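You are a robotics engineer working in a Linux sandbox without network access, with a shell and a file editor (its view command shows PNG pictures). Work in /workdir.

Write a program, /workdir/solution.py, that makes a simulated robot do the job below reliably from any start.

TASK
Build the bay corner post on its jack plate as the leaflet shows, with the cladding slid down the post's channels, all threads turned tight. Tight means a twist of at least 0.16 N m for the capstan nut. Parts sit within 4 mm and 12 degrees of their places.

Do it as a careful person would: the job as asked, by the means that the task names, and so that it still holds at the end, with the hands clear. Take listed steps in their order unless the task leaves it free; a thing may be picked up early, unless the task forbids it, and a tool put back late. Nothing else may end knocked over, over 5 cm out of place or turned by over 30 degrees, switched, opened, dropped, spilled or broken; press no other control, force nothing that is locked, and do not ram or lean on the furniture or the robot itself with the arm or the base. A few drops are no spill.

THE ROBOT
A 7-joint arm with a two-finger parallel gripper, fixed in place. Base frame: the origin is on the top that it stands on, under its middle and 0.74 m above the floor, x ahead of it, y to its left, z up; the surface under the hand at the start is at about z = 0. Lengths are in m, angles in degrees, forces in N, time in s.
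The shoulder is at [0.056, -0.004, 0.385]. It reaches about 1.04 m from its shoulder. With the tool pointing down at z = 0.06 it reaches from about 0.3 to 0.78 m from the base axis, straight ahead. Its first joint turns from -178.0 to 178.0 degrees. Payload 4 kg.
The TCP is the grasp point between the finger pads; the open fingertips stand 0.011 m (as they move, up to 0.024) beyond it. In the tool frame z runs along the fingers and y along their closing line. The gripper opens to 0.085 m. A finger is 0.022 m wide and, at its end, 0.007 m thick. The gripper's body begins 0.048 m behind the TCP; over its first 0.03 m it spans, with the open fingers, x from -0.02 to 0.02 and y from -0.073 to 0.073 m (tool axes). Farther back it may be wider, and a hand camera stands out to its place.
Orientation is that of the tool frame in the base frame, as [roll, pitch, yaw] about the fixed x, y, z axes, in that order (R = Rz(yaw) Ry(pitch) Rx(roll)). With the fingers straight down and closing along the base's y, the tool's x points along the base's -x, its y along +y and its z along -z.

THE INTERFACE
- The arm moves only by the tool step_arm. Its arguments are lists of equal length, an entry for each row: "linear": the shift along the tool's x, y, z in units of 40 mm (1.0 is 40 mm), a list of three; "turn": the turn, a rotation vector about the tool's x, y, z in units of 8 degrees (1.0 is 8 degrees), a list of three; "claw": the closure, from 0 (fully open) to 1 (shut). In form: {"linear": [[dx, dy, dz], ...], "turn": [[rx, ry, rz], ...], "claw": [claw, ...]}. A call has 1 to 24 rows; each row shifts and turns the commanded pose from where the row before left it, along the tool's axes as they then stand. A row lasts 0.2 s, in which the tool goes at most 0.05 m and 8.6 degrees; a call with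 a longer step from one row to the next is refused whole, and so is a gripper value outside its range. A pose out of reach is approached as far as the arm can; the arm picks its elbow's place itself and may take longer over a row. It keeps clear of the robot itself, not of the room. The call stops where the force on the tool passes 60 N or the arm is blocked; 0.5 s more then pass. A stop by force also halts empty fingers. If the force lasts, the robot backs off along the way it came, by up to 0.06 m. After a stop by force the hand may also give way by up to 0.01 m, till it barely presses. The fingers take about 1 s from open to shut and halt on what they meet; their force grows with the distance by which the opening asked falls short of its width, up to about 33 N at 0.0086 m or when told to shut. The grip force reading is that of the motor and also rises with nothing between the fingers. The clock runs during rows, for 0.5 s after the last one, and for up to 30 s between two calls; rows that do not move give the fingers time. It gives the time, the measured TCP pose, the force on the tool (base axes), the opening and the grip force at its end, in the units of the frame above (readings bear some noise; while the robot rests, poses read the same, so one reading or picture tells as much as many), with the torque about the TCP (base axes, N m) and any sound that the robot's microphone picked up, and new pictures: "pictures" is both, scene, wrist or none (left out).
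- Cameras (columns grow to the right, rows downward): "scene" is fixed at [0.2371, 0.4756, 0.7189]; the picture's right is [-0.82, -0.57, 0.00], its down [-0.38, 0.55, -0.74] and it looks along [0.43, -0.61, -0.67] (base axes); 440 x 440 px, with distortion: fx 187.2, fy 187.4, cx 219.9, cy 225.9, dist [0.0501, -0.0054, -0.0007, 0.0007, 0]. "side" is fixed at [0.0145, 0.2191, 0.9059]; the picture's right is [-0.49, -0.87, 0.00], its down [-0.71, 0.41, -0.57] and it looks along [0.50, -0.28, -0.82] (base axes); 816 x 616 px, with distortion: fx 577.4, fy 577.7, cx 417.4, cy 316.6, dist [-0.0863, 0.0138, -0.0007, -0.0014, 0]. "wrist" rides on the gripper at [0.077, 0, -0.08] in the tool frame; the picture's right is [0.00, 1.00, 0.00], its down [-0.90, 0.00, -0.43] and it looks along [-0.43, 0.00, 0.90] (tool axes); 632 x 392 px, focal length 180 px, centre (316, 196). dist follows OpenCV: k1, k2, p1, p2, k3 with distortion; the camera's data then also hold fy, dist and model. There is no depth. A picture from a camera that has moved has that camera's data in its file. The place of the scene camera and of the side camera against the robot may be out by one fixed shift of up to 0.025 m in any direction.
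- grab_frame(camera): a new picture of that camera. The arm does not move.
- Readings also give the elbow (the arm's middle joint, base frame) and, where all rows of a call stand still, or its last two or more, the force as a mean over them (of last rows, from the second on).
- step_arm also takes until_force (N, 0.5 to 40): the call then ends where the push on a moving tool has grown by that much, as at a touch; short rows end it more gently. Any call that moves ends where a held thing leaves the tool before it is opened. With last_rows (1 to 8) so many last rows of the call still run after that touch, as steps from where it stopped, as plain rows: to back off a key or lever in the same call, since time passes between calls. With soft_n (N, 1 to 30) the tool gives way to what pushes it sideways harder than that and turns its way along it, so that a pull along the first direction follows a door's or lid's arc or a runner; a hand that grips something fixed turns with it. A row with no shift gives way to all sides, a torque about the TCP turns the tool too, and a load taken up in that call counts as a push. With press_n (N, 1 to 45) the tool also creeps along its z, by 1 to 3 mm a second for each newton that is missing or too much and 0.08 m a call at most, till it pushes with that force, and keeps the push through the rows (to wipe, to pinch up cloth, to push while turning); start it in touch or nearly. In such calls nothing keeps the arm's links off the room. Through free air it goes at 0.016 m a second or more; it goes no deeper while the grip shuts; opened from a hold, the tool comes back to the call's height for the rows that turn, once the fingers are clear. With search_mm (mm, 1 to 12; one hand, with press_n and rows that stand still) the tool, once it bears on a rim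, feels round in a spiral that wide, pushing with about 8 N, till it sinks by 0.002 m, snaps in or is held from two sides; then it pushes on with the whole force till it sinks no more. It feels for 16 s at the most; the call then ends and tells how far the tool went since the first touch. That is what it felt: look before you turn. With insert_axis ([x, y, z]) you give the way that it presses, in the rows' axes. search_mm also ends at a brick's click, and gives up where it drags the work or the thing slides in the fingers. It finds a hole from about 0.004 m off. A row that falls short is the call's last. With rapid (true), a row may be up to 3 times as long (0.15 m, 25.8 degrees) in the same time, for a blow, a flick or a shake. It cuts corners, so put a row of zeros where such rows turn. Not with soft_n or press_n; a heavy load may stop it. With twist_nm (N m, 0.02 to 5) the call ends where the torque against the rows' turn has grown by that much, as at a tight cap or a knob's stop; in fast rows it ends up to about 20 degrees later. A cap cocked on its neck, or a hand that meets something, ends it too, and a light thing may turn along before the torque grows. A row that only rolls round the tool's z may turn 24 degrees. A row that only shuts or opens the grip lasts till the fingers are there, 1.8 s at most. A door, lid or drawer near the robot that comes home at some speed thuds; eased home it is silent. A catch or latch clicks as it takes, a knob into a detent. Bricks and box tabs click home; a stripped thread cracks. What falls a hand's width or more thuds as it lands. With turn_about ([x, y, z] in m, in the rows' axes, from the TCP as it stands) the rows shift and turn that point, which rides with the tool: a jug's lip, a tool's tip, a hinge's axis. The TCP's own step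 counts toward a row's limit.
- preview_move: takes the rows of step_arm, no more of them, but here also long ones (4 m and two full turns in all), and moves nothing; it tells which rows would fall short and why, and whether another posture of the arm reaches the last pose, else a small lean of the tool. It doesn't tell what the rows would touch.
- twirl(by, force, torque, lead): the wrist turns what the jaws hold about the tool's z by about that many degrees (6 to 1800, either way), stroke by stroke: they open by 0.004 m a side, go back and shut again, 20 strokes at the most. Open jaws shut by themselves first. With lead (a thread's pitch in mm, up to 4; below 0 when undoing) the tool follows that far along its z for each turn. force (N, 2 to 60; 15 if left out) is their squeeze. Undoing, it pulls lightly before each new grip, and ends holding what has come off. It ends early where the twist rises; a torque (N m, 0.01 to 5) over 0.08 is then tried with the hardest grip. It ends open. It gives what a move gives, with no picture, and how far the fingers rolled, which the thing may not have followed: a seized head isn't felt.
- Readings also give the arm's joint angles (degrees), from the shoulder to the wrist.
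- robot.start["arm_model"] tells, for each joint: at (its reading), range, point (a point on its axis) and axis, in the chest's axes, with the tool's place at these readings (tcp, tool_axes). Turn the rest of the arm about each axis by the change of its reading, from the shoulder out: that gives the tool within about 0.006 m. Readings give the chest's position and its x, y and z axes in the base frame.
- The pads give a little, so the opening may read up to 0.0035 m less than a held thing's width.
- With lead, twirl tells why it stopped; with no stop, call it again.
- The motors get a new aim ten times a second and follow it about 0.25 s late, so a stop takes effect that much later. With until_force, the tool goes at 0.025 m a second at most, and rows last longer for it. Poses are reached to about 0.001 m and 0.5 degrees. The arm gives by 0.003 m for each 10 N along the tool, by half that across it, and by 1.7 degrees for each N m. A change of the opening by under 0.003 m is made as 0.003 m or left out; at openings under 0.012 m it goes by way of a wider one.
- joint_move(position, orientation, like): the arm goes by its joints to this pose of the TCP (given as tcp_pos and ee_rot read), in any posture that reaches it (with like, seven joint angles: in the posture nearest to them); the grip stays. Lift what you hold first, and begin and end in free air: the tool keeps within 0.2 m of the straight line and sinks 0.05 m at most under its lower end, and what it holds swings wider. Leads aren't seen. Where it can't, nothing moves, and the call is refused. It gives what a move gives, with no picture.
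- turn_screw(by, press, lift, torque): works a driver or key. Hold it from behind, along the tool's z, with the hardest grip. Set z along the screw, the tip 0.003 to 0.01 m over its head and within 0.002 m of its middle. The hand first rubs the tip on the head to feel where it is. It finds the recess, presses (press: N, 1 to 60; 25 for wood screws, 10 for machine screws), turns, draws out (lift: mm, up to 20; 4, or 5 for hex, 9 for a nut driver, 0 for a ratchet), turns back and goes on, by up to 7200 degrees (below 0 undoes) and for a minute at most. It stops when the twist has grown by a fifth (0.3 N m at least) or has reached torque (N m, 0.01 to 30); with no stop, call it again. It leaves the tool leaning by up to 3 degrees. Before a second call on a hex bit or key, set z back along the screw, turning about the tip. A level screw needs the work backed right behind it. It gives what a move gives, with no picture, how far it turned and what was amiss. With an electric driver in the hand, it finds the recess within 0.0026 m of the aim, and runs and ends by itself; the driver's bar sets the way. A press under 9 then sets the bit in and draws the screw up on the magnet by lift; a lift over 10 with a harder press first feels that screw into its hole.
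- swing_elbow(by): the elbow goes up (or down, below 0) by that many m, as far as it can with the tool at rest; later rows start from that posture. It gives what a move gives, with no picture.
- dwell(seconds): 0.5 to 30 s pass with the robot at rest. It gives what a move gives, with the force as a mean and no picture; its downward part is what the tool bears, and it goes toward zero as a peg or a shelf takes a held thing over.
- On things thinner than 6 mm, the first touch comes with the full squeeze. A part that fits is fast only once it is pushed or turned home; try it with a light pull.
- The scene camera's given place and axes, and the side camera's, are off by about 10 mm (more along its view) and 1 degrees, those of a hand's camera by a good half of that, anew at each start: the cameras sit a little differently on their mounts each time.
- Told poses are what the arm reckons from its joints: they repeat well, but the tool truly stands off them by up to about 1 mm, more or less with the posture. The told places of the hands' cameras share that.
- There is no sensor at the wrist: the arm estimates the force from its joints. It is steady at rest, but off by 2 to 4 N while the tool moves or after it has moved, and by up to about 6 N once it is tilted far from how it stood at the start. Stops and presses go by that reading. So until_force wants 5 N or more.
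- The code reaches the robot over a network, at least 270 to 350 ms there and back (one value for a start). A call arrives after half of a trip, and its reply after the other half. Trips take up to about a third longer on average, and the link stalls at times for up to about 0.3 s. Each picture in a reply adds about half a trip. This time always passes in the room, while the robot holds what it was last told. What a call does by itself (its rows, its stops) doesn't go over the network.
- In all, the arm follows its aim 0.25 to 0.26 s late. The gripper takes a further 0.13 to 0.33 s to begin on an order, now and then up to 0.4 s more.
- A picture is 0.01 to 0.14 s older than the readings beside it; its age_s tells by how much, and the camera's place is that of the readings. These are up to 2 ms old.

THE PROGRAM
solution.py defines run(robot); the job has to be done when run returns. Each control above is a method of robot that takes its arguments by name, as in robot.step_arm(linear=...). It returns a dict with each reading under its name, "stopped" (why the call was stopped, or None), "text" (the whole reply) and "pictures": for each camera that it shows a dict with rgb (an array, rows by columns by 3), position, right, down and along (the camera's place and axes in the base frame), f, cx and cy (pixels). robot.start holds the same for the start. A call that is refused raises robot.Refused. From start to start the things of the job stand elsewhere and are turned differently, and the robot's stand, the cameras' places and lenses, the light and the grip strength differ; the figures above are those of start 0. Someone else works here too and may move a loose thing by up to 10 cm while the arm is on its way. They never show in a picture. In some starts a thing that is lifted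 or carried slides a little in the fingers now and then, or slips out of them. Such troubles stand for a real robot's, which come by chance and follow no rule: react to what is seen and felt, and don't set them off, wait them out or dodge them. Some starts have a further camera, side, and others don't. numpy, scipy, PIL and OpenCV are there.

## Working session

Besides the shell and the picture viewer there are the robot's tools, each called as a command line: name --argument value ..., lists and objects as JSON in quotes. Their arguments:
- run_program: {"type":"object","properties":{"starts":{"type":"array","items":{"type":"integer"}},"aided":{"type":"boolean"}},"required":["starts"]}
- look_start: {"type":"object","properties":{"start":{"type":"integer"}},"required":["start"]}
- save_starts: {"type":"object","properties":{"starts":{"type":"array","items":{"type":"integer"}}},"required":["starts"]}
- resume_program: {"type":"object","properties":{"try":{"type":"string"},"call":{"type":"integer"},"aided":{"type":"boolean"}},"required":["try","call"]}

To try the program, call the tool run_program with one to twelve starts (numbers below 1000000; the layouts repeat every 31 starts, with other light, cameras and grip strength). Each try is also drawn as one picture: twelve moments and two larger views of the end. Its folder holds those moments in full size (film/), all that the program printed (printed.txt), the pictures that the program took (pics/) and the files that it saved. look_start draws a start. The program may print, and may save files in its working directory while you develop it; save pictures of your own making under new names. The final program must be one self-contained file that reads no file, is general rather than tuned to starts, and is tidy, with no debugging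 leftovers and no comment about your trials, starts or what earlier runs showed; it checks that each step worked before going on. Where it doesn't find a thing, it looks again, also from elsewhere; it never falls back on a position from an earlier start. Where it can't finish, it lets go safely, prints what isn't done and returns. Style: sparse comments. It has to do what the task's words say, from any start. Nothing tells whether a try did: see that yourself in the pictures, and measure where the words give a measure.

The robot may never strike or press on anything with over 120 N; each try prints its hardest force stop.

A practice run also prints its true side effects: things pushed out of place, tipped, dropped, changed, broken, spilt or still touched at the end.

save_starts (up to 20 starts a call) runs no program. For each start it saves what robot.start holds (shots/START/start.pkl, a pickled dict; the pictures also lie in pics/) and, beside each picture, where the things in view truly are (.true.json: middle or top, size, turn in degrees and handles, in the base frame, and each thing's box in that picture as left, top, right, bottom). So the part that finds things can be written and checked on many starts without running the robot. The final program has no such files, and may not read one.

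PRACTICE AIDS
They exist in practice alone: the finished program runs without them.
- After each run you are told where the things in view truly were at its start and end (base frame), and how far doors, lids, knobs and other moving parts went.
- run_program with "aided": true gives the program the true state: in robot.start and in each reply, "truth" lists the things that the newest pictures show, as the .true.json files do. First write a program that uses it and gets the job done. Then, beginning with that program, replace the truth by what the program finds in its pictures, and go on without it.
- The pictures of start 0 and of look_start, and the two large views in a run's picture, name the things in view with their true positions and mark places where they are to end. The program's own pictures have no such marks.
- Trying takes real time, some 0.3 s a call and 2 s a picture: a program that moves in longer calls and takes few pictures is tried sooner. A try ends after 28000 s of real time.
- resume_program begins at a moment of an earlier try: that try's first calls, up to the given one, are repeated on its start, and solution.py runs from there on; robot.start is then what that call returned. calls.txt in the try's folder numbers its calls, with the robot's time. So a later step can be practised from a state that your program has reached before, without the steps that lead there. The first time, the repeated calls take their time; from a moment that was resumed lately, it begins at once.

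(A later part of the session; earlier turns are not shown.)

```bash
cd /workdir; cat src/f_* src/g_*
```

```text
# ---------------------------------------------------------------- moving among things

class Mover:
    OVERHEAD = 0.14

    def __init__(self, robot):
        self.robot, self.arm, self.eye = robot, Arm(robot), Eye()
        self.kin = self.arm.kin
        self.fixed, self.loose, self.built = [Thing("stand", frame())], [], []
        self.bench, self.overhead = None, 0.34
        self.held, self.grip, self.width, self.slide, self.came_from = None, None, 0.0, 0.0, None
        self.tool_offsets = []

    def others(self, *skip):
        return [t for t in self.fixed + self.loose + self.built if t is not self.held and t not in skip]

    def bodies(self, T, gap=None):
        hand = hand_shape(round((self.arm.gap if gap is None else gap) / MM))
        return [(hand, T)] + ([(self.held.shape, T @ self.grip)] if self.held else [])

    def lowest(self, T):
        return min(apply(pose, shape.corners)[:, 2].min() for shape, pose in self.bodies(T))

    def room(self, T, gap=None, skip=(), q=None):
        """How far the hand, its load and the forearm stay from everything else."""
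        things, bodies = self.others(*skip), self.bodies(T, gap)
        room = min(t.distance(*body) for t in things for body in bodies)
        if q is not None:
            elbow, wrist = self.kin.forward(q)[1][[3, 5]]
            limb = np.r_[np.linspace(elbow, wrist, 8), np.linspace(wrist, apply(T, [0, 0, -0.22]), 3)]
            room = min([room, limb[:, 2].min() - 0.075, self.from_walls(limb) - 0.075]
                       + [t.shape.distance(apply(inv(t.pose), limb)).min() - 0.075 for t in things[1:]])
        return min(room, self.from_walls(apply(T, bodies[0][0].corners)))

    def from_walls(self, points):
        if self.bench is None:
            return np.inf
        x, y, _ = apply(inv(self.bench), points).T
        return min(x.min() + 0.63, 0.44 - y.max())

    def ladder(self, T, height):
        """Poses from T upwards till the lowest point has this height, or as far as the arm reaches by drawing in."""
        rise = max(0.0, height - self.lowest(T))
        out = T[:3, 3] - self.kin.HAND * T[:3, 2] - self.kin.shoulder
        inward = polar(0.01 if norm(out) < 0.45 else -0.01, bearing(out))
        poses, steps = [T], 0
        for h in np.linspace(0, rise, 1 + int(np.ceil(rise / 0.02 - 0.05)))[1:]:
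            while self.kin.solve(shifted(T, UP * h + inward * steps)) is None:
                steps += 1
                if steps > 150 * h:
                    return poses
            poses.append(shifted(T, UP * h + inward * steps))
        return poses

    def sweep(self, q0, q1):
        return np.linspace(q0, q1, 2 + int(np.max(np.abs(q1 - q0) * [3, 3, 2, 3, 1, 1.5, 0.6]) / 12))

    def lead_out(self, T, height, aside):
        """The ladder from T, and in a tight spot also a level step into the open."""
        def room(P):
            q = self.kin.solve(P)
            return -1.0 if q is None else self.room(P, q=q)

        poses = self.ladder(T, height)
        if aside and room(poses[-1]) < 0.03:
            poses.append(max([poses[-1]] + [shifted(poses[-1], polar(aside, a)) for a in range(0, 360, 30)], key=room))
        return poses

    def route(self, T):
        """The way up, the joint angles to swing through, and the way down to T."""
        arm, heights = self.arm, self.overhead + np.arange(0.005, 0.3, 0.03)
        for arch, aside, height in itertools.product((0, 20, 40), (0, 0.05), heights):
            up, down = self.lead_out(arm.aim, height, aside), self.lead_out(T, height, aside)
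            start = arm.joints if apart(up[0], up[-1])[0] < 0.03 else self.kin.solve(up[-1])
            end = self.kin.solve(down[-1])
            if end is None:
                break
            stops = [q - [0, np.clip(q[1], 0, arch), 0, arch / 2, 0, 0, 0] for q in (start, end) if arch] + [end]
            floor = min(self.overhead, self.lowest(up[-1]), self.lowest(down[-1])) - 0.01
            path = ((self.kin.forward(q)[0], q) for leg in zip([start] + stops, stops) for q in self.sweep(*leg)[1:])
            if all(self.lowest(P) > floor and self.room(P, q=q) > 0.015 for P, q in path):
                return up, stops, down[::-1]
        raise Blocked("there is no free way for the arm")

    def travel(self, T):
        """Goes to T over everything that stands on the bench."""
        up, stops, down = self.route(T)
        self.go(*up[1:])
        hops = [self.arm.joints]
        for stop in stops:
            count = np.max(np.abs(stop - hops[-1]) / [65, 65, 65, 65, 110, 55, 360])
            hops += list(np.linspace(hops[-1], stop, 2 + int(count))[1:])
        for before, q in zip(hops, hops[1:]):
            self.hop(before, q, down[0] if q is hops[-1] else self.kin.forward(q)[0])
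        if apart(self.arm.pose, down[0])[0] > 0.01:
            raise Blocked("the arm did not get there")
        self.go(*down[1:])

    def hop(self, before, q, T):
        """From one posture to the next, whose pose is T. A load goes by rows, which are gentler than a swing."""
        arm = self.arm
        if self.held or not arm.swing(T, q):
            arm.through([self.kin.forward(k)[0] for k in self.sweep(before, q)[1:-1]] + [T])
            self.check_move(touch=True)
            if "force" not in (arm.stopped or "") and np.abs(arm.joints - q).max() > 15:
                arm.swing(T, q)
        self.check_move()

    def go(self, *poses, step=0.03):
        if poses:
            self.arm.through(poses, step)
            self.check_move()

    def check_move(self, touch=False):
        arm, part = self.arm, self.held
        if part:
            part.pose = arm.pose @ self.grip
            if "left the tool" in (arm.stopped or "") or arm.gap < self.width - 0.006:
                self.held = None
                raise Lost(part, "slipped out of the fingers")
        if arm.stopped and not touch:
            raise Blocked("the arm was stopped: " + arm.stopped)

    def lower(self, T, force, step=0.006):
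        """Goes straight to T unless it touches something on the way; False if it did."""
        self.arm.through([T], step, until_force=force)
        self.check_move(touch=True)
        return not self.arm.stopped

    def descend(self, T, height):
        """Goes down the ladder over T, keeping above this height; False if it touched something."""
        way = [P for P in self.ladder(T, self.lowest(self.arm.aim)) if self.lowest(P) > height]
        self.arm.through(way[::-1], until_force=15)
        self.check_move(touch=True)
        return not self.arm.stopped

    def rise(self):
        self.go(*self.ladder(self.arm.aim, self.overhead + 0.005)[1:])

    def picture(self):
        view = View(self.robot.grab_frame(camera="wrist")["pictures"]["wrist"], self.arm.gap)
        self.tool_offsets.append((inv(view.tool) @ self.arm.pose)[:3, 3])
        return view

    def tool_in(self, view):
        """The tool's pose as the arm reckons it; the view's own is off by the camera's seat on the hand."""
        return view.tool @ frame(np.median(self.tool_offsets, axis=0))

    def look_at(self, point, heading, distance, aside=0.0, leans=(12, 0, 24, -12, 36, -24, 48, -36, 60)):
        """A list with one view of the point, clear of the fingers; empty if the arm can't get one."""
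        ray = rot([0, aside, 0]) @ [0, -0.2, 1]
        for lean, turn in itertools.product(leans, (0, 20, -20)):
            T = hand_pose([0, 0, 0], heading + turn, lean)
            T = shifted(T, point - apply(T @ NOMINAL_MOUNT, ray / norm(ray) * distance))
            T = raised(T, max(0.0, self.overhead + 0.005 - self.lowest(T)))
            q = self.kin.solve(T)
            if q is not None and abs(q[2]) < 15 and self.room(T, q=q) > 0.04:
                try:
                    self.route(T)
                except Blocked:
                    continue
                self.travel(T)
                return [self.picture()]
        return []


# ---------------------------------------------------------------- surveying the bench

class Surveyor(Mover):
    SURE, LIKELY, FAINT = 0.5, 0.38, 0.22
    # Until the camera is calibrated, things may seem this much higher or lower than they are.
    DEPTHS = (-0.024, -0.012, 0, 0.012, 0.024)

    def survey(self, parts):
        self.arm.open_to(0.085)
        self.rise()
        views = self.find_plate()
        self.find_leaflet(views)
        self.overhead = self.OVERHEAD
        views += self.calibrate()
        self.find_leaflet(views)
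        self.seek_all(sorted(parts, key=lambda p: list(COLOURS).index(p.kind)), views)
        # Lying rib up, an adaptor has the edges of one leg of the cover; only its lighter colour tells them apart.
        cover = next(part for part in parts if part.kind == "cover")
        others = self.others(cover)
        shade = tint(self.eye, cover, best_views(self.eye, cover, views, others), others)[2]
        for part in parts:
            if part.kind == "adaptor":
                part.dimmest_lying = shade + 0.55

    def find_plate(self):
        for azimuth in (15, -35, 60, -80):
            centre = polar(0.44, azimuth)
            views = (self.look_at(centre, azimuth - 90, 0.52) + self.look_at(centre, azimuth, 0.52)
                     + self.look_at(polar(0.74, azimuth), azimuth, 0.58, leans=(40, 50)))
            charts = (Chart(self.eye, [v], frame(centre + UP * h), 0.42, 0.46) for v in views for h in self.DEPTHS[::2])
            found = ranked(next(chart.propose("plate", *rests("plate"), 1)) for chart in charts)
            if found and found[0][0] > 0.35:
                self.plate = Thing("plate", raised(found[0][1], -found[0][1][2, 3]))
                self.fixed.append(self.plate)
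                return views
        raise Trouble("the jack plate was not found")

    def find_leaflet(self, views):
        """The leaflet stands behind the plate, and so tells which way round the post is built."""
        shape, centre = SHAPES["leaflet"], self.plate.pose[:3, 3]
        for turn in (90, -90, 180, None):
            found = []
            for side in range(0, 360, 90):
                bench = spun(self.plate.pose, side)
                chart = Chart(self.eye, views, bench @ frame([0, 0.33, 0]), 0.42, 0.2, 0.005)
                pose = next(chart.propose("leaflet", *rests("leaflet"), 1, yaws=range(-20, 21, 2)))[1]
                poses = [raised(pose, h) for h in self.DEPTHS]
                fits = ranked(self.eye.search(shape, poses, [view], 0.048, 0.004)[::-1] for view in views)
                found.append((np.mean([score for score, _ in fits[:(len(fits) + 1) // 2]]), bench, fits[0][1]))
            best, second = ranked(found)[:2]
            if best[0] > max(0.55, second[0] + 0.1):
                self.bench = self.plate.pose = best[1]
                pose = raised(best[2], -best[2][2, 3])
                pose = self.eye.fit(shape, pose, views, [8, 8, 0.5, 0.1, 0.1, 2], reaches=(5, 3, 2, 1.5))[0]
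                self.fixed[2:] = [Thing("leaflet", pose)]
                return
            if turn is not None:
                views += self.look_at(centre, bearing(centre) + turn, 0.55)
        raise Trouble("the leaflet was not found")

    def calibrate(self):
        centre, views = self.plate.pose[:3, 3], []
        for shift in (0, 30, -30):
            for turn, aside in ((-140, 25), (-70, -25), (0, 0), (70, 25), (140, -25)):
                views += self.look_at(centre, bearing(centre) + turn + shift, 0.26, aside)
            if self.eye.calibrate(self.plate, views, 0.06) and self.eye.calibrate(self.plate, views, 0.006):
                return views
        raise Trouble("the camera could not be calibrated")

    def scan(self, y, across=0):
        views = []
        for x in np.linspace(-0.38, 0.38, 5):
            point = apply(self.bench, [x, y, 0])
            heading = bearing(self.bench[:3, 0]) + across
            views += self.look_at(point, bearing(point) + wrap(heading - bearing(point), 180), 0.42)
        return views

    def look_round(self, point, distance):
        point = point * [1, 1, 0] + UP * 0.03
        return [view for turn, aside in ((-60, 20), (0, 0), (60, -20), (120, 20))
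                for view in self.look_at(point, bearing(point) + turn, distance, aside)]

    def plausible(self, part, found):
        """Of these finds, best first, those that neither float nor reach into anything, nor proved useless before."""
        errors = [polar(0.006 * (a > 0), a, z) for a in range(0, 361, 45) for z in (0, 0.004)]

        def free(pose):
            core = apply(pose, part.shape.core)
            return all(min(t.distance(part.shape, pose), t.shape.distance(apply(inv(t.pose), core)).min())
                       > (-0.02 if t.kind == "stand" else -0.001) for t in self.others(part))

        def possible(pose):
            corners = apply(pose, part.shape.corners)
            lowest = corners[:, 2].min()
            return (lowest > -0.006 and (lowest < 0.006 or not free(raised(pose, -0.008)))
                    and self.from_walls(corners) > 0 and any(free(shifted(pose, error)) for error in errors)
                    and all(KDTree(wrong).query(corners)[0].max() > 0.004 for wrong in part.misread))

        return ranked((merit, pose) for merit, pose in found if possible(pose))

    def candidates(self, part, chart, lifts, count):
        others = self.others()
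        found = [judge(self.eye, part, pose, chart.views, others) for rest in rests(part.kind, lifts)
                 for _, pose in chart.propose(part.kind, rest, count, others)]
        if lifts == HIGH and part.kind in PROFILES + RINGS:
            odd, freedom = (rims, FLAT) if part.kind in RINGS else (slants, ASKEW)
            found += [judge(self.eye, part, P, chart.views, others, freedom)
                      for P in odd(part.kind, chart, others, count)]
        return ranked(found)

    def inspect(self, part, guess, earlier):
        """The best match for a part near this guess, however it lies; earlier views make up for missing close ones."""
        point = apply(guess, part.shape.middle)
        views, others, found = self.look_round(point, 0.24), self.others(), []
        if views:
            views += best_views(self.eye, Thing(part.kind, guess), earlier, others)[len(views):]
            chart = Chart(self.eye, views, frame(point * [1, 1, 0]), 0.11, 0.11)
            found = self.candidates(part, chart, LOW, 2)
            if found[0][0] < 0.7 or not self.plausible(part, found[:1]):
                high = self.candidates(part, chart, HIGH, 1)[:3]
                guesses = [P for _, pose in found[:3] for P in leanings(self.eye, part.shape, pose, views, others)]
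                guesses += [pose for _, pose in found[:3] + high]
                found += high + [judge(self.eye, part, P, views, others, ASKEW) for P in guesses]
        merit, pose = (self.plausible(part, found) + [(0.0, guess)])[0]
        if part.kind == "head":
            pose = head_way_up(self.eye, pose, views, others)
        return merit * (1 if len(views) > 1 else 0.75), pose

    def seek(self, part, chart, lifts):
        """Looks for a part on the chart, and makes sure of doubtful finds from close by."""
        best, tried = (self.LIKELY, None), []
        for merit, pose in self.candidates(part, chart, lifts, 2 if lifts else 6):
            point = apply(pose, part.shape.middle)
            if merit < self.FAINT or len(tried) == 2 or best[0] > self.SURE + 0.1 * bool(lifts):
                break
            if all(norm(point - p) > 0.05 for p in tried):
                tried.append(point)
                if lifts or merit < self.SURE:
                    merit, pose = self.inspect(part, pose, chart.views)
                best = ranked([best, (merit, pose)])[0]
        if best[1] is not None:
            part.pose = same_way_up(part, best[1])
            self.loose.append(part)
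        return best[1] is not None

    def seek_all(self, parts, views, lifts=()):
        for y, across, lifts in ((0.02, 0, lifts), (0.14, 90, lifts), (-0.2, 0, LOW), (0.05, 90, HIGH)):
            views += self.scan(y, across)
            chart = Chart(self.eye, views, self.bench @ frame([0, -0.02, 0]), 0.64, 0.42)
            parts = [part for part in parts if not (views and self.seek(part, chart, lifts))]
            if not parts:
                return
        raise Trouble("not found: " + ", ".join(part.kind for part in parts))

    def confirm(self, part, views, span=0.006):
        """Updates a part's place from the views; False if they show that it isn't there."""
        def match(span, step, turns):
            poses = [swung(part.pose, part.middle, UP * turn) for turn in (turns if PERIOD[part.kind] else (0,))]
            guess = self.eye.search(part.shape, poses, views, span, step, others)[0]
            return judge(self.eye, part, guess, views, others, leeway=0.2)

        others = self.others(part)
        views = best_views(self.eye, part, views, others)
        if sum(map(len, self.eye.sights(part.shape, part.pose, views, others))) < 30:
            return True
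        merit, pose = match(span, 0.001, (0, -4, 4))
        rivals = self.plausible(part, [match(0.04, 0.002, range(-20, 21, 4))]) if merit < self.SURE else []
        if merit < 0.3 or any(rival > merit + 0.12 for rival, _ in rivals):
            return False
        part.pose = pose
        return True

    def in_plain_sight(self, part, view):
        camera = self.eye.camera(view)
        points = apply(part.pose, part.shape.core)
        clear = view.clear(self.eye.mount, view.pixels(apply(inv(camera), points))[None])[0] > 0.9
        for other in self.others(part) + [self.held] * bool(self.held):
            clear &= ~other.hides(points, camera[:3, 3])
        return clear.mean() > 0.95 and norm(camera[:3, 3] - part.middle) < 0.36

    def strays(self, views, *skip):
        """The loose parts that these views should show, but don't."""
        seen = [(p, [v for v in views if self.in_plain_sight(p, v)]) for p in self.loose if p not in (self.held, *skip)]
        return [part for part, showing in seen if showing and not self.confirm(part, showing)]

    def refind(self, part, views):
        """Finds a part that was moved or has fallen, and any others that went with it."""
        self.loose.remove(part)
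        strays, missing = self.strays(views), []
        self.loose = [p for p in self.loose if p not in strays]
        for lost in sorted([part] + strays, key=lambda p: p.kind != "adaptor"):
            near = views if lost is part else self.look_round(lost.middle, 0.33)
            chart = Chart(self.eye, near, frame(lost.middle * [1, 1, 0]), 0.27, 0.27)
            if not (near and (self.seek(lost, chart, LOW) or self.seek(lost, chart, HIGH))):
                missing.append(lost)
        if missing:
            self.seek_all(missing, views, LOW)
```

```bash
cd /workdir; cat src/h_*
```

```text
# ---------------------------------------------------------------- choosing grasps

# The pose is the tool's in the part's frame; the last stretch of the way in, slide, runs along the fingers.
Grasp = namedtuple("Grasp", "pose width lean seats slide", defaults=(0, False, 0.0))
Plan = namedtuple("Plan", "grasp play goal")
Push = namedtuple("Push", "pose gap stroke on_top")

# In mm: the height of the grasp, how far up the pads it lies, and the lowest place for the fingertips.
GRIP_HEIGHTS = {"nut": (9, 6, 3), "washer": (4.5, 3, 1.5), "foot": (15, 8, 7), "head": (32, 7, 25),
                "post": (95, 16, 0), "cover": (97, 14, 0), "adaptor": (97, 14, 0)}
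# x, y, heading, width, and how far the pads may reach past (x, y) along the heading.
PINCHES = {"nut": [(0, 0, h, 44, 99) for h in range(0, 180, 15)],
           "washer": [(0, 0, h, 36, 99) for h in range(0, 180, 15)],
           "head": [(0, 0, h, 33.6, 99) for h in range(0, 180, 15)],
           "foot": [(0, 0, 0, 33, 99), (0, 0, 90, 33, 99), (0, 0, 45, 46.7, 99), (0, 0, 135, 46.7, 99)],
           "post": [(0, 0, 0, 54, 99), (0, 0, 90, 54, 99), (0, 0, 45, 56.5, 99), (0, 0, 135, 56.5, 99)],
           "cover": [(27.5, 5.25, 180, 64.5, 13.5), (5.25, 27.5, 270, 64.5, 13.5),
                     (32.5, -20, 90, 10, 9.5), (-20, 32.5, 0, 10, 9.5)],
           "adaptor": [(37, 0, 180, 54, 8), (35.25, 20, 270, 15.5, 9.5), (35.25, -20, 90, 15.5, 9.5)]}
# In mm: the height at which a part meets what it goes onto, and that at which it comes to rest.
SEAT_HEIGHTS = {"nut": (59, 26), "washer": (59, 32), "foot": (59, 40), "post": (70, 45), "cover": (155, 45),
                "adaptor": (155, 45), "head": (155, 137)}
FLANGES = {"foot": 2.5, "head": 20.5}


def pad_outline(width):
    reach = finger_reach(width)
    return np.array([[x, 0, reach - d] for d in np.arange(0, 0.04, 0.002) for x in (-0.011, 0.011)])


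def pinch_pose(kind, pinch, lean, deeper):
    """The tool's pose in a part's frame."""
    x, y, heading, width, bound = pinch
    height, depth, floor = GRIP_HEIGHTS[kind]
    spot, outline = np.array([x, y, height - deeper]) * MM, pad_outline(width * MM)
    corner = -0.009 * np.clip(lean / 45, -1, 1) if floor else 0
    T = hand_pose([0, 0, 0], heading, lean)
    T = shifted(T, spot - apply(T, [corner, 0, outline[0, 2] - depth * MM]))
    T = raised(T, max(0, floor * MM - apply(T, outline)[:, 2].min()))
    pad = apply(T, outline)
    past = (pad[pad[:, 2] < 0.112] - spot) @ polar(1, heading)
    return T if lean < -30 else shifted(T, -polar(max(0, past.max() - bound * MM), heading))


def pinch_grasps(kind, leans, depths):
    """The pinches that leave the hand clear of the part; those marked with seats also do for putting it in place."""
    part = Thing(kind, frame())
    for pinch, lean, deeper, turn in itertools.product(PINCHES[kind], leans, depths, (0, 180)):
        T, width = spun(pinch_pose(kind, pinch, lean, deeper), turn), pinch[3]
        if deeper and abs(lean) < 30:
            continue
        if min(part.distance(hand_shape(round(width) + gap), T) for gap in (3, 16)) > 0.0005:
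            by_corners = kind in ("foot", "post") and pinch[2] % 90 != 0
            seats = (abs(lean) <= (0 if kind == "nut" else 30) and not deeper and width > 20
                     and not (turn and PERIOD[kind] == 360) and not by_corners)
            yield Grasp(T, width * MM, abs(lean) - deeper / 2 + 25 * by_corners, seats)


@lru_cache(None)
def grasps(kind):
    """The grasps by which a part can be stood upright."""
    if kind in PROFILES:
        return [*pinch_grasps(kind, range(-70, 71, 10), (0, 22)), *(end_grasps() + leg_grasps()) * (kind == "cover")]
    return [*pinch_grasps(kind, range(-50, 51, 10), (0,)), *(flange_grasps(kind) if kind in FLANGES else [])]


@lru_cache(None)
def laying_grasps(kind):
    """For a profile that lies: grasps from its side or its lower end, which only do for laying it elsewhere."""
    sides = list(pinch_grasps(kind, (-120, -105, -90, 90, 105, 120), (0, 20, 40)))
    return sides + [g._replace(pose=end_for_end(kind) @ g.pose, lean=g.lean + 30) for g in grasps(kind)]


def end_grasps():
    """For the cover with its ridge up: the pads' corners take a leg's wall at the open end."""
    found = []
    for (spot, heading), lean, turn in itertools.product((([32.5, 18, 102.5], 270), ([18, 32.5, 102.5], 180)),
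                                                         (45, 52), (0, 180)):
        T = hand_pose([0, 0, 0], heading, lean)
        T = shifted(T, np.multiply(spot, MM) - apply(T, [-0.011, 0, finger_reach(0.01)]))
        found.append(Grasp(spun(T, turn), 0.01, 120, False, 0.03))
    return found


def leg_grasps():
    """For the cover with its ridge down: a leg's wall, from its free edge."""
    choices = itertools.product(PINCHES["cover"][2:], (60, 70), (0, 22), (0, 180))
    return [Grasp(spun(pinch_pose("cover", pinch, lean, deeper), turn), 0.01, 130 - deeper / 2, False, 0.03)
            for pinch, lean, deeper, turn in choices]


def flange_grasps(kind):
    """For a part that lies upside down: across its flange, from the underside."""
    found = []
    for heading, turn in itertools.product(range(0, 360, 90), (0, 180)):
        T = hand_pose([0, 0, 0], heading, 135)
        T = shifted(T, UP * FLANGES[kind] * MM - apply(T, [0, 0, finger_reach(0.08) - 0.006]))
        found.append(Grasp(spun(T, turn), 0.08))
    return found


def bite(shape, grasp):
    """The area in square mm over which the worse of the two pads bears on a part."""
    x, d = np.mgrid[-10:11:2, 1:38:2].reshape(2, -1) * MM
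    pads = [np.c_[x, np.full_like(x, side * (grasp.width / 2 - MM)), finger_reach(grasp.width) - d] for side in (1, -1)]
    return 4 * min(np.sum(shape.distance(apply(grasp.pose, pad)) < 0.0005) for pad in pads)


class Planner(Surveyor):
    def __init__(self, robot):
        super().__init__(robot)
        self.missed, self.occupied, self.blocks = [], [], 0

    def base(self, part):
        kind = {"nut": "plate", "washer": "plate", "foot": "plate", "post": "foot"}.get(part.kind, "post")
        return next(t for t in self.fixed + self.built if t.kind == kind)

    def seat(self, part, turn):
        """Where a part comes to rest, at this turn against the bench."""
        base, yaw = self.base(part).pose, bearing(self.bench[:3, 0])
        yaw += wrap(bearing(base[:3, 0]) - yaw, 90) + turn
        return frame([*base[:2, 3], SEAT_HEIGHTS[part.kind][1] * MM], rot_z(yaw))

    def turns(self, part):
        if part.kind == "adaptor":
            taken = [bearing((inv(self.bench) @ t.pose)[:3, 0]) for t in self.built if t.kind == "adaptor"]
            return [turn for turn in (0, 90) if all(abs(turn - other) > 45 for other in taken)]
        return [180] if part.kind == "cover" else range(0, 360, PERIOD[part.kind] or 30)

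    def strain(self, T):
        """How awkward a pose is for the arm; infinite out of reach."""
        q = self.kin.solve(T)
        if q is None:
            return np.inf
        return abs(q[2]) / 20 + max(0, 35 - q[3], q[3] - 130) / 10 + max(0, abs(q[4]) / 45 - 2) + abs(q[6]) / 180

    def way_in(self, T, gap, close, skip=(), slide=0.0):
        """The least room on the way down to T; negative if the hand would brush one of the close things."""
        poses = [T] * bool(slide) + self.ladder(backed(T, slide), self.overhead + 0.005)
        hand = hand_shape(round(gap / MM))
        if self.lowest(poses[-1]) < self.overhead or any(t.distance(hand, P) < 0 for t in close for P in poses):
            return -1.0
        return min(self.room(raised(P, 0.003), gap, [*close, *skip], None if i else self.kin.solve(P))
                   for i, P in enumerate(poses))

    def reaches(self, part, choices):
        """Of these grasps, those that the arm can reach, easiest first, each with its cost."""
        found = []
        for grasp in choices:
            T = part.pose @ grasp.pose
            if T[2, 2] > -0.3 or abs(T[2, 1]) > (0.8 if grasp.slide else 0.45):
                continue
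            hands = [hand_shape(round(grasp.width / MM) + play) for play in (0, 16)]
            lack = max(0, 0.0015 - min(apply(T, hand.corners)[:, 2].min() for hand in hands))
            upward = UP - T[2, 1] * T[:3, 1]
            T = shifted(T, upward / upward[2] * lack)
            grasp = grasp._replace(pose=inv(part.pose) @ T)
            misses = sum(np.all(np.less(apart(T, before), (0.02, 25))) for before in self.missed)
            cost = (grasp.lean + 180 - tilt(T)) / 16 + self.strain(T) + 3 * misses
            if np.isfinite(cost) and bite(part.shape, grasp) > (150 if lack > 0.003 else 30):
                found.append((cost, grasp))
        return sorted(found, key=lambda option: option[0])

    def best_pick(self, part, choices, play, onward):
        """The cheapest free grasp for which onward(part, grasp) gives a cost and a goal."""
        on_stack = norm((part.pose - self.plate.pose)[:2, 3]) < 0.01 and tilt(part.pose) < 20
        best, close = (np.inf, None), [part] + self.built * bool(on_stack)
        for cost, grasp in self.reaches(part, choices):
            if cost > best[0]:
                break
            room = self.way_in(part.pose @ grasp.pose, grasp.width + play, close, slide=grasp.slide)
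            if room > play / 4:
                extra, goal = onward(part, grasp)
                cost += extra + max(0, 0.015 - room) * 200
                if cost < best[0]:
                    best = (cost, Plan(grasp, play, goal))
        return best[1]

    def best_seat(self, part, grasp):
        gap, stroke = grasp.width + 0.01, np.subtract(*SEAT_HEIGHTS[part.kind]) * MM + 0.03
        seats = {turn: self.seat(part, turn) @ grasp.pose for turn in self.turns(part)}
        for cost, turn in sorted((max(self.strain(T), self.strain(raised(T, stroke))), t) for t, T in seats.items()):
            if np.isfinite(cost) and self.way_in(seats[turn], gap, self.built, [part, self.plate]) > 0.005:
                return cost, turn
        return np.inf, None

    def free_spots(self, part):
        """Places on the bench within easy reach and with room around them, best first."""
        spots = np.array([polar(r, a, 0.003) for r in (0.38, 0.45, 0.52, 0.59) for a in range(-70, 71, 7)])
        x, y, _ = apply(inv(self.bench), spots).T
        room = np.min([t.shape.distance(apply(inv(t.pose), spots)) for t in self.others(part)]
                      + [norm(spots - spot) - 0.05 for spot in self.occupied], axis=0)
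        worth = np.minimum(room, 0.12) - 0.03 * norm(spots - part.middle) - 0.1 * np.abs(norm(spots) - 0.48)
        good = (room > 0.06) & (np.abs(x) < 0.5) & (y > -0.26) & (y < 0.12) & (np.hypot(x, y) > 0.17)
        return [spots[i] * [1, 1, 0] for i in np.argsort(-worth) if good[i]][:4]

    def places(self, part, grasp, attitude, again):
        """Costs and poses for setting a part down in this attitude, where the arm reaches a tool pose in again."""
        hand = hand_shape(round(grasp.width / MM) + 16)
        for spot in self.free_spots(part):
            places = [frame(spot, rot_z(yaw)) for yaw in range(0, 360, 20)]
            poses = [P @ resting(part.shape, attitude) for P in places]
            costs = [self.strain(P @ grasp.pose) + min(self.strain(place @ T) for T in again)
                     for P, place in zip(poses, places)]
            for i in np.argsort(costs)[:9]:
                T, stood = poses[i] @ grasp.pose, Thing(part.kind, poses[i])
                if (np.isfinite(costs[i]) and apply(T, hand.corners)[:, 2].min() > 0.0005
                        and self.way_in(T, grasp.width + 0.008, [stood], [part], grasp.slide) > 0.016):
                    yield costs[i], poses[i]

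    def best_stand(self, part, grasp):
        """Where to stand a part; held from below, it is set on edge to fall upright."""
        attitude = rot(polar(max(0, 108 - tilt(grasp.pose)), bearing(grasp.pose[:3, 2]) + 90))
        again = [g.pose for g in grasps(part.kind) if g.seats and g.lean == 0][:4]
        return next(self.places(part, grasp, attitude, again), (np.inf, None))

    def best_lay(self, part, grasp):
        """Where to lay a profile: with the side up by which it is held, or if by a slanting wall, as it lies."""
        def free(T, g):
            return np.isfinite(self.strain(T)) and self.way_in(T, g.width + 0.016, [], [part], g.slide) > 0.008

        down = -part.pose[2, :3] if grasp.slide else grasp.pose[:3, 2]
        rest = resting(part.shape, rot([0, 90, 0]) @ rot_z(-bearing(down)))
        again = sorted((g for g in grasps(part.kind) if g.slide or not grasp.slide), key=lambda g: tilt(rest @ g.pose))
        for cost, pose in self.places(part, grasp, rest[:3, :3], [rest @ g.pose for g in again[-4:]]):
            if any(free(pose @ g.pose, g) for g in again[-4:]):
                return cost, pose
        return np.inf, None

    def plan_seating(self, part):
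        return self.best_pick(part, [g for g in grasps(part.kind) if g.seats], 0.016, self.best_seat)

    def plan_shifting(self, part):
        """Stands a part on a free spot; a profile whose top end can't be gripped is first laid there."""
        ways = [(grasps, self.best_stand)] + [(laying_grasps, self.best_lay)] * (part.kind in PROFILES)
        plans = (self.best_pick(part, choices(part.kind), play, onward)
                 for choices, onward in ways for play in (0.016, 0.008))
        return next(filter(None, plans), None)

    def pushers(self, part):
        """Free places for the fingertips just beside a part: cost, and the push with a stroke of unit length."""
        lying, top = abs(part.pose[2, 2]) < 0.7, part.corners[:, 2].max()
        leans = ((0, 0), (25, 0), (-25, 0), (45, 0), (60, 0), (0, 35), (0, -35), (0, 50), (0, -50))
        for side, (lean, roll), turn in itertools.product(range(0, 360, 30), leans, (0, 180)):
            heading = bearing(part.pose[:3, 2 if lying else 0]) + side
            gap = 0.05 if lying and side % 180 else 0.016
            hand, T = hand_shape(round(gap / MM)), spun(hand_pose(part.middle, heading, lean), turn)
            T = swung(spun(T, 90 * bool(roll)), apply(T, [0, 0, finger_reach(gap)]), polar(roll, heading))
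            T = raised(T, np.clip((top - 0.025) * (lean > 30), 0.003, 0.03) - apply(T, hand.corners)[:, 2].min())
            meets = part.distance(hand, T) < 0
            while part.distance(hand, T) < 0.006:
                T = shifted(T, polar(0.002, heading))
            if meets and np.isfinite(self.strain(T)) and self.way_in(T, gap, [part]) > 0.004:
                cost = (abs(lean) + 4 * abs(roll) + 3 * abs(wrap(side, 90))) / 2000
                yield cost, Push(T, gap, polar(-1, heading), False)

    def draggers(self, part):
        """The same just over a part, to draw it in when it is too far off to get behind."""
        hand, heading = hand_shape(16), bearing(part.middle - self.kin.shoulder)
        for past, lean, turn in itertools.product((0.02, 0.008), (45, 57, 68), (0, 180)):
            T = backed(spun(hand_pose(part.middle + polar(past, heading), heading, lean), turn), finger_reach(0.016))
            while part.distance(hand, T) < 0.004:
                T = raised(T, 0.001)
            if np.isfinite(self.strain(T)) and self.way_in(T, 0.016, [part]) > 0.004:
                yield 0.14 - 2 * past + lean / 2000, Push(T, 0.016, polar(-1, heading), True)

    def pushes(self, part):
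        """Free pushes, each with how good the part's new place is."""
        def room(by):
            return min(t.distance(part.shape, shifted(part.pose, by)) for t in self.others(part))

        least = min(room(UP * 0.001), 0.012) - 0.003
        for (cost, push), skew in itertools.product([*self.pushers(part), *self.draggers(part)], (0, 25, -25)):
            for step in range(1, 10):
                stroke = rot_z(skew) @ push.stroke * 0.02 * step
                T, place = shifted(push.pose, stroke), part.middle + stroke
                q, (x, y, _) = self.kin.solve(T), apply(inv(self.bench), place)
                if q is None or room(stroke) < least or self.room(T, push.gap, [part], q) < 0.004:
                    break
                if step % 3 == 0 and abs(x) < 0.5 and y > -0.26:
                    worth = min(room(stroke), 0.1) - 0.5 * abs(norm(place[:2]) - 0.53) - 0.1 * norm(stroke)
                    yield worth - cost - abs(skew) / 1000, push._replace(stroke=stroke)

    def plan_pushing(self, part):
        """A push after which the part can be gripped, or failing that the one to the best place."""
        pose, pushes, tried = part.pose, [push for _, push in ranked(self.pushes(part))], []
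        for push in pushes:
            if len(tried) < 20 and all(norm(push.stroke - stroke) > 0.03 for stroke in tried):
                tried.append(push.stroke)
                part.pose = shifted(pose, push.stroke)
                works = self.plan_shifting(part)
                part.pose = pose
                if works:
                    return push
        return pushes[0] if pushes else None

    def in_the_way(self, part):
        """Loose parts on the plate, or where the hand sweeps as it turns the nut."""
        seat, hand = self.seat(part, 0), hand_shape(70)
        sweep = [(part.shape, seat)]
        if part.kind == "nut":
            sweep += [(hand, raised(spun(seat, a), -0.012) @ pinch_pose("nut", PINCHES["nut"][0], 0, 0))
                      for a in range(0, 360, 15)]
        return [t for t in self.loose if t is not part and min(t.distance(*body) for body in sweep) < 0.005]
```

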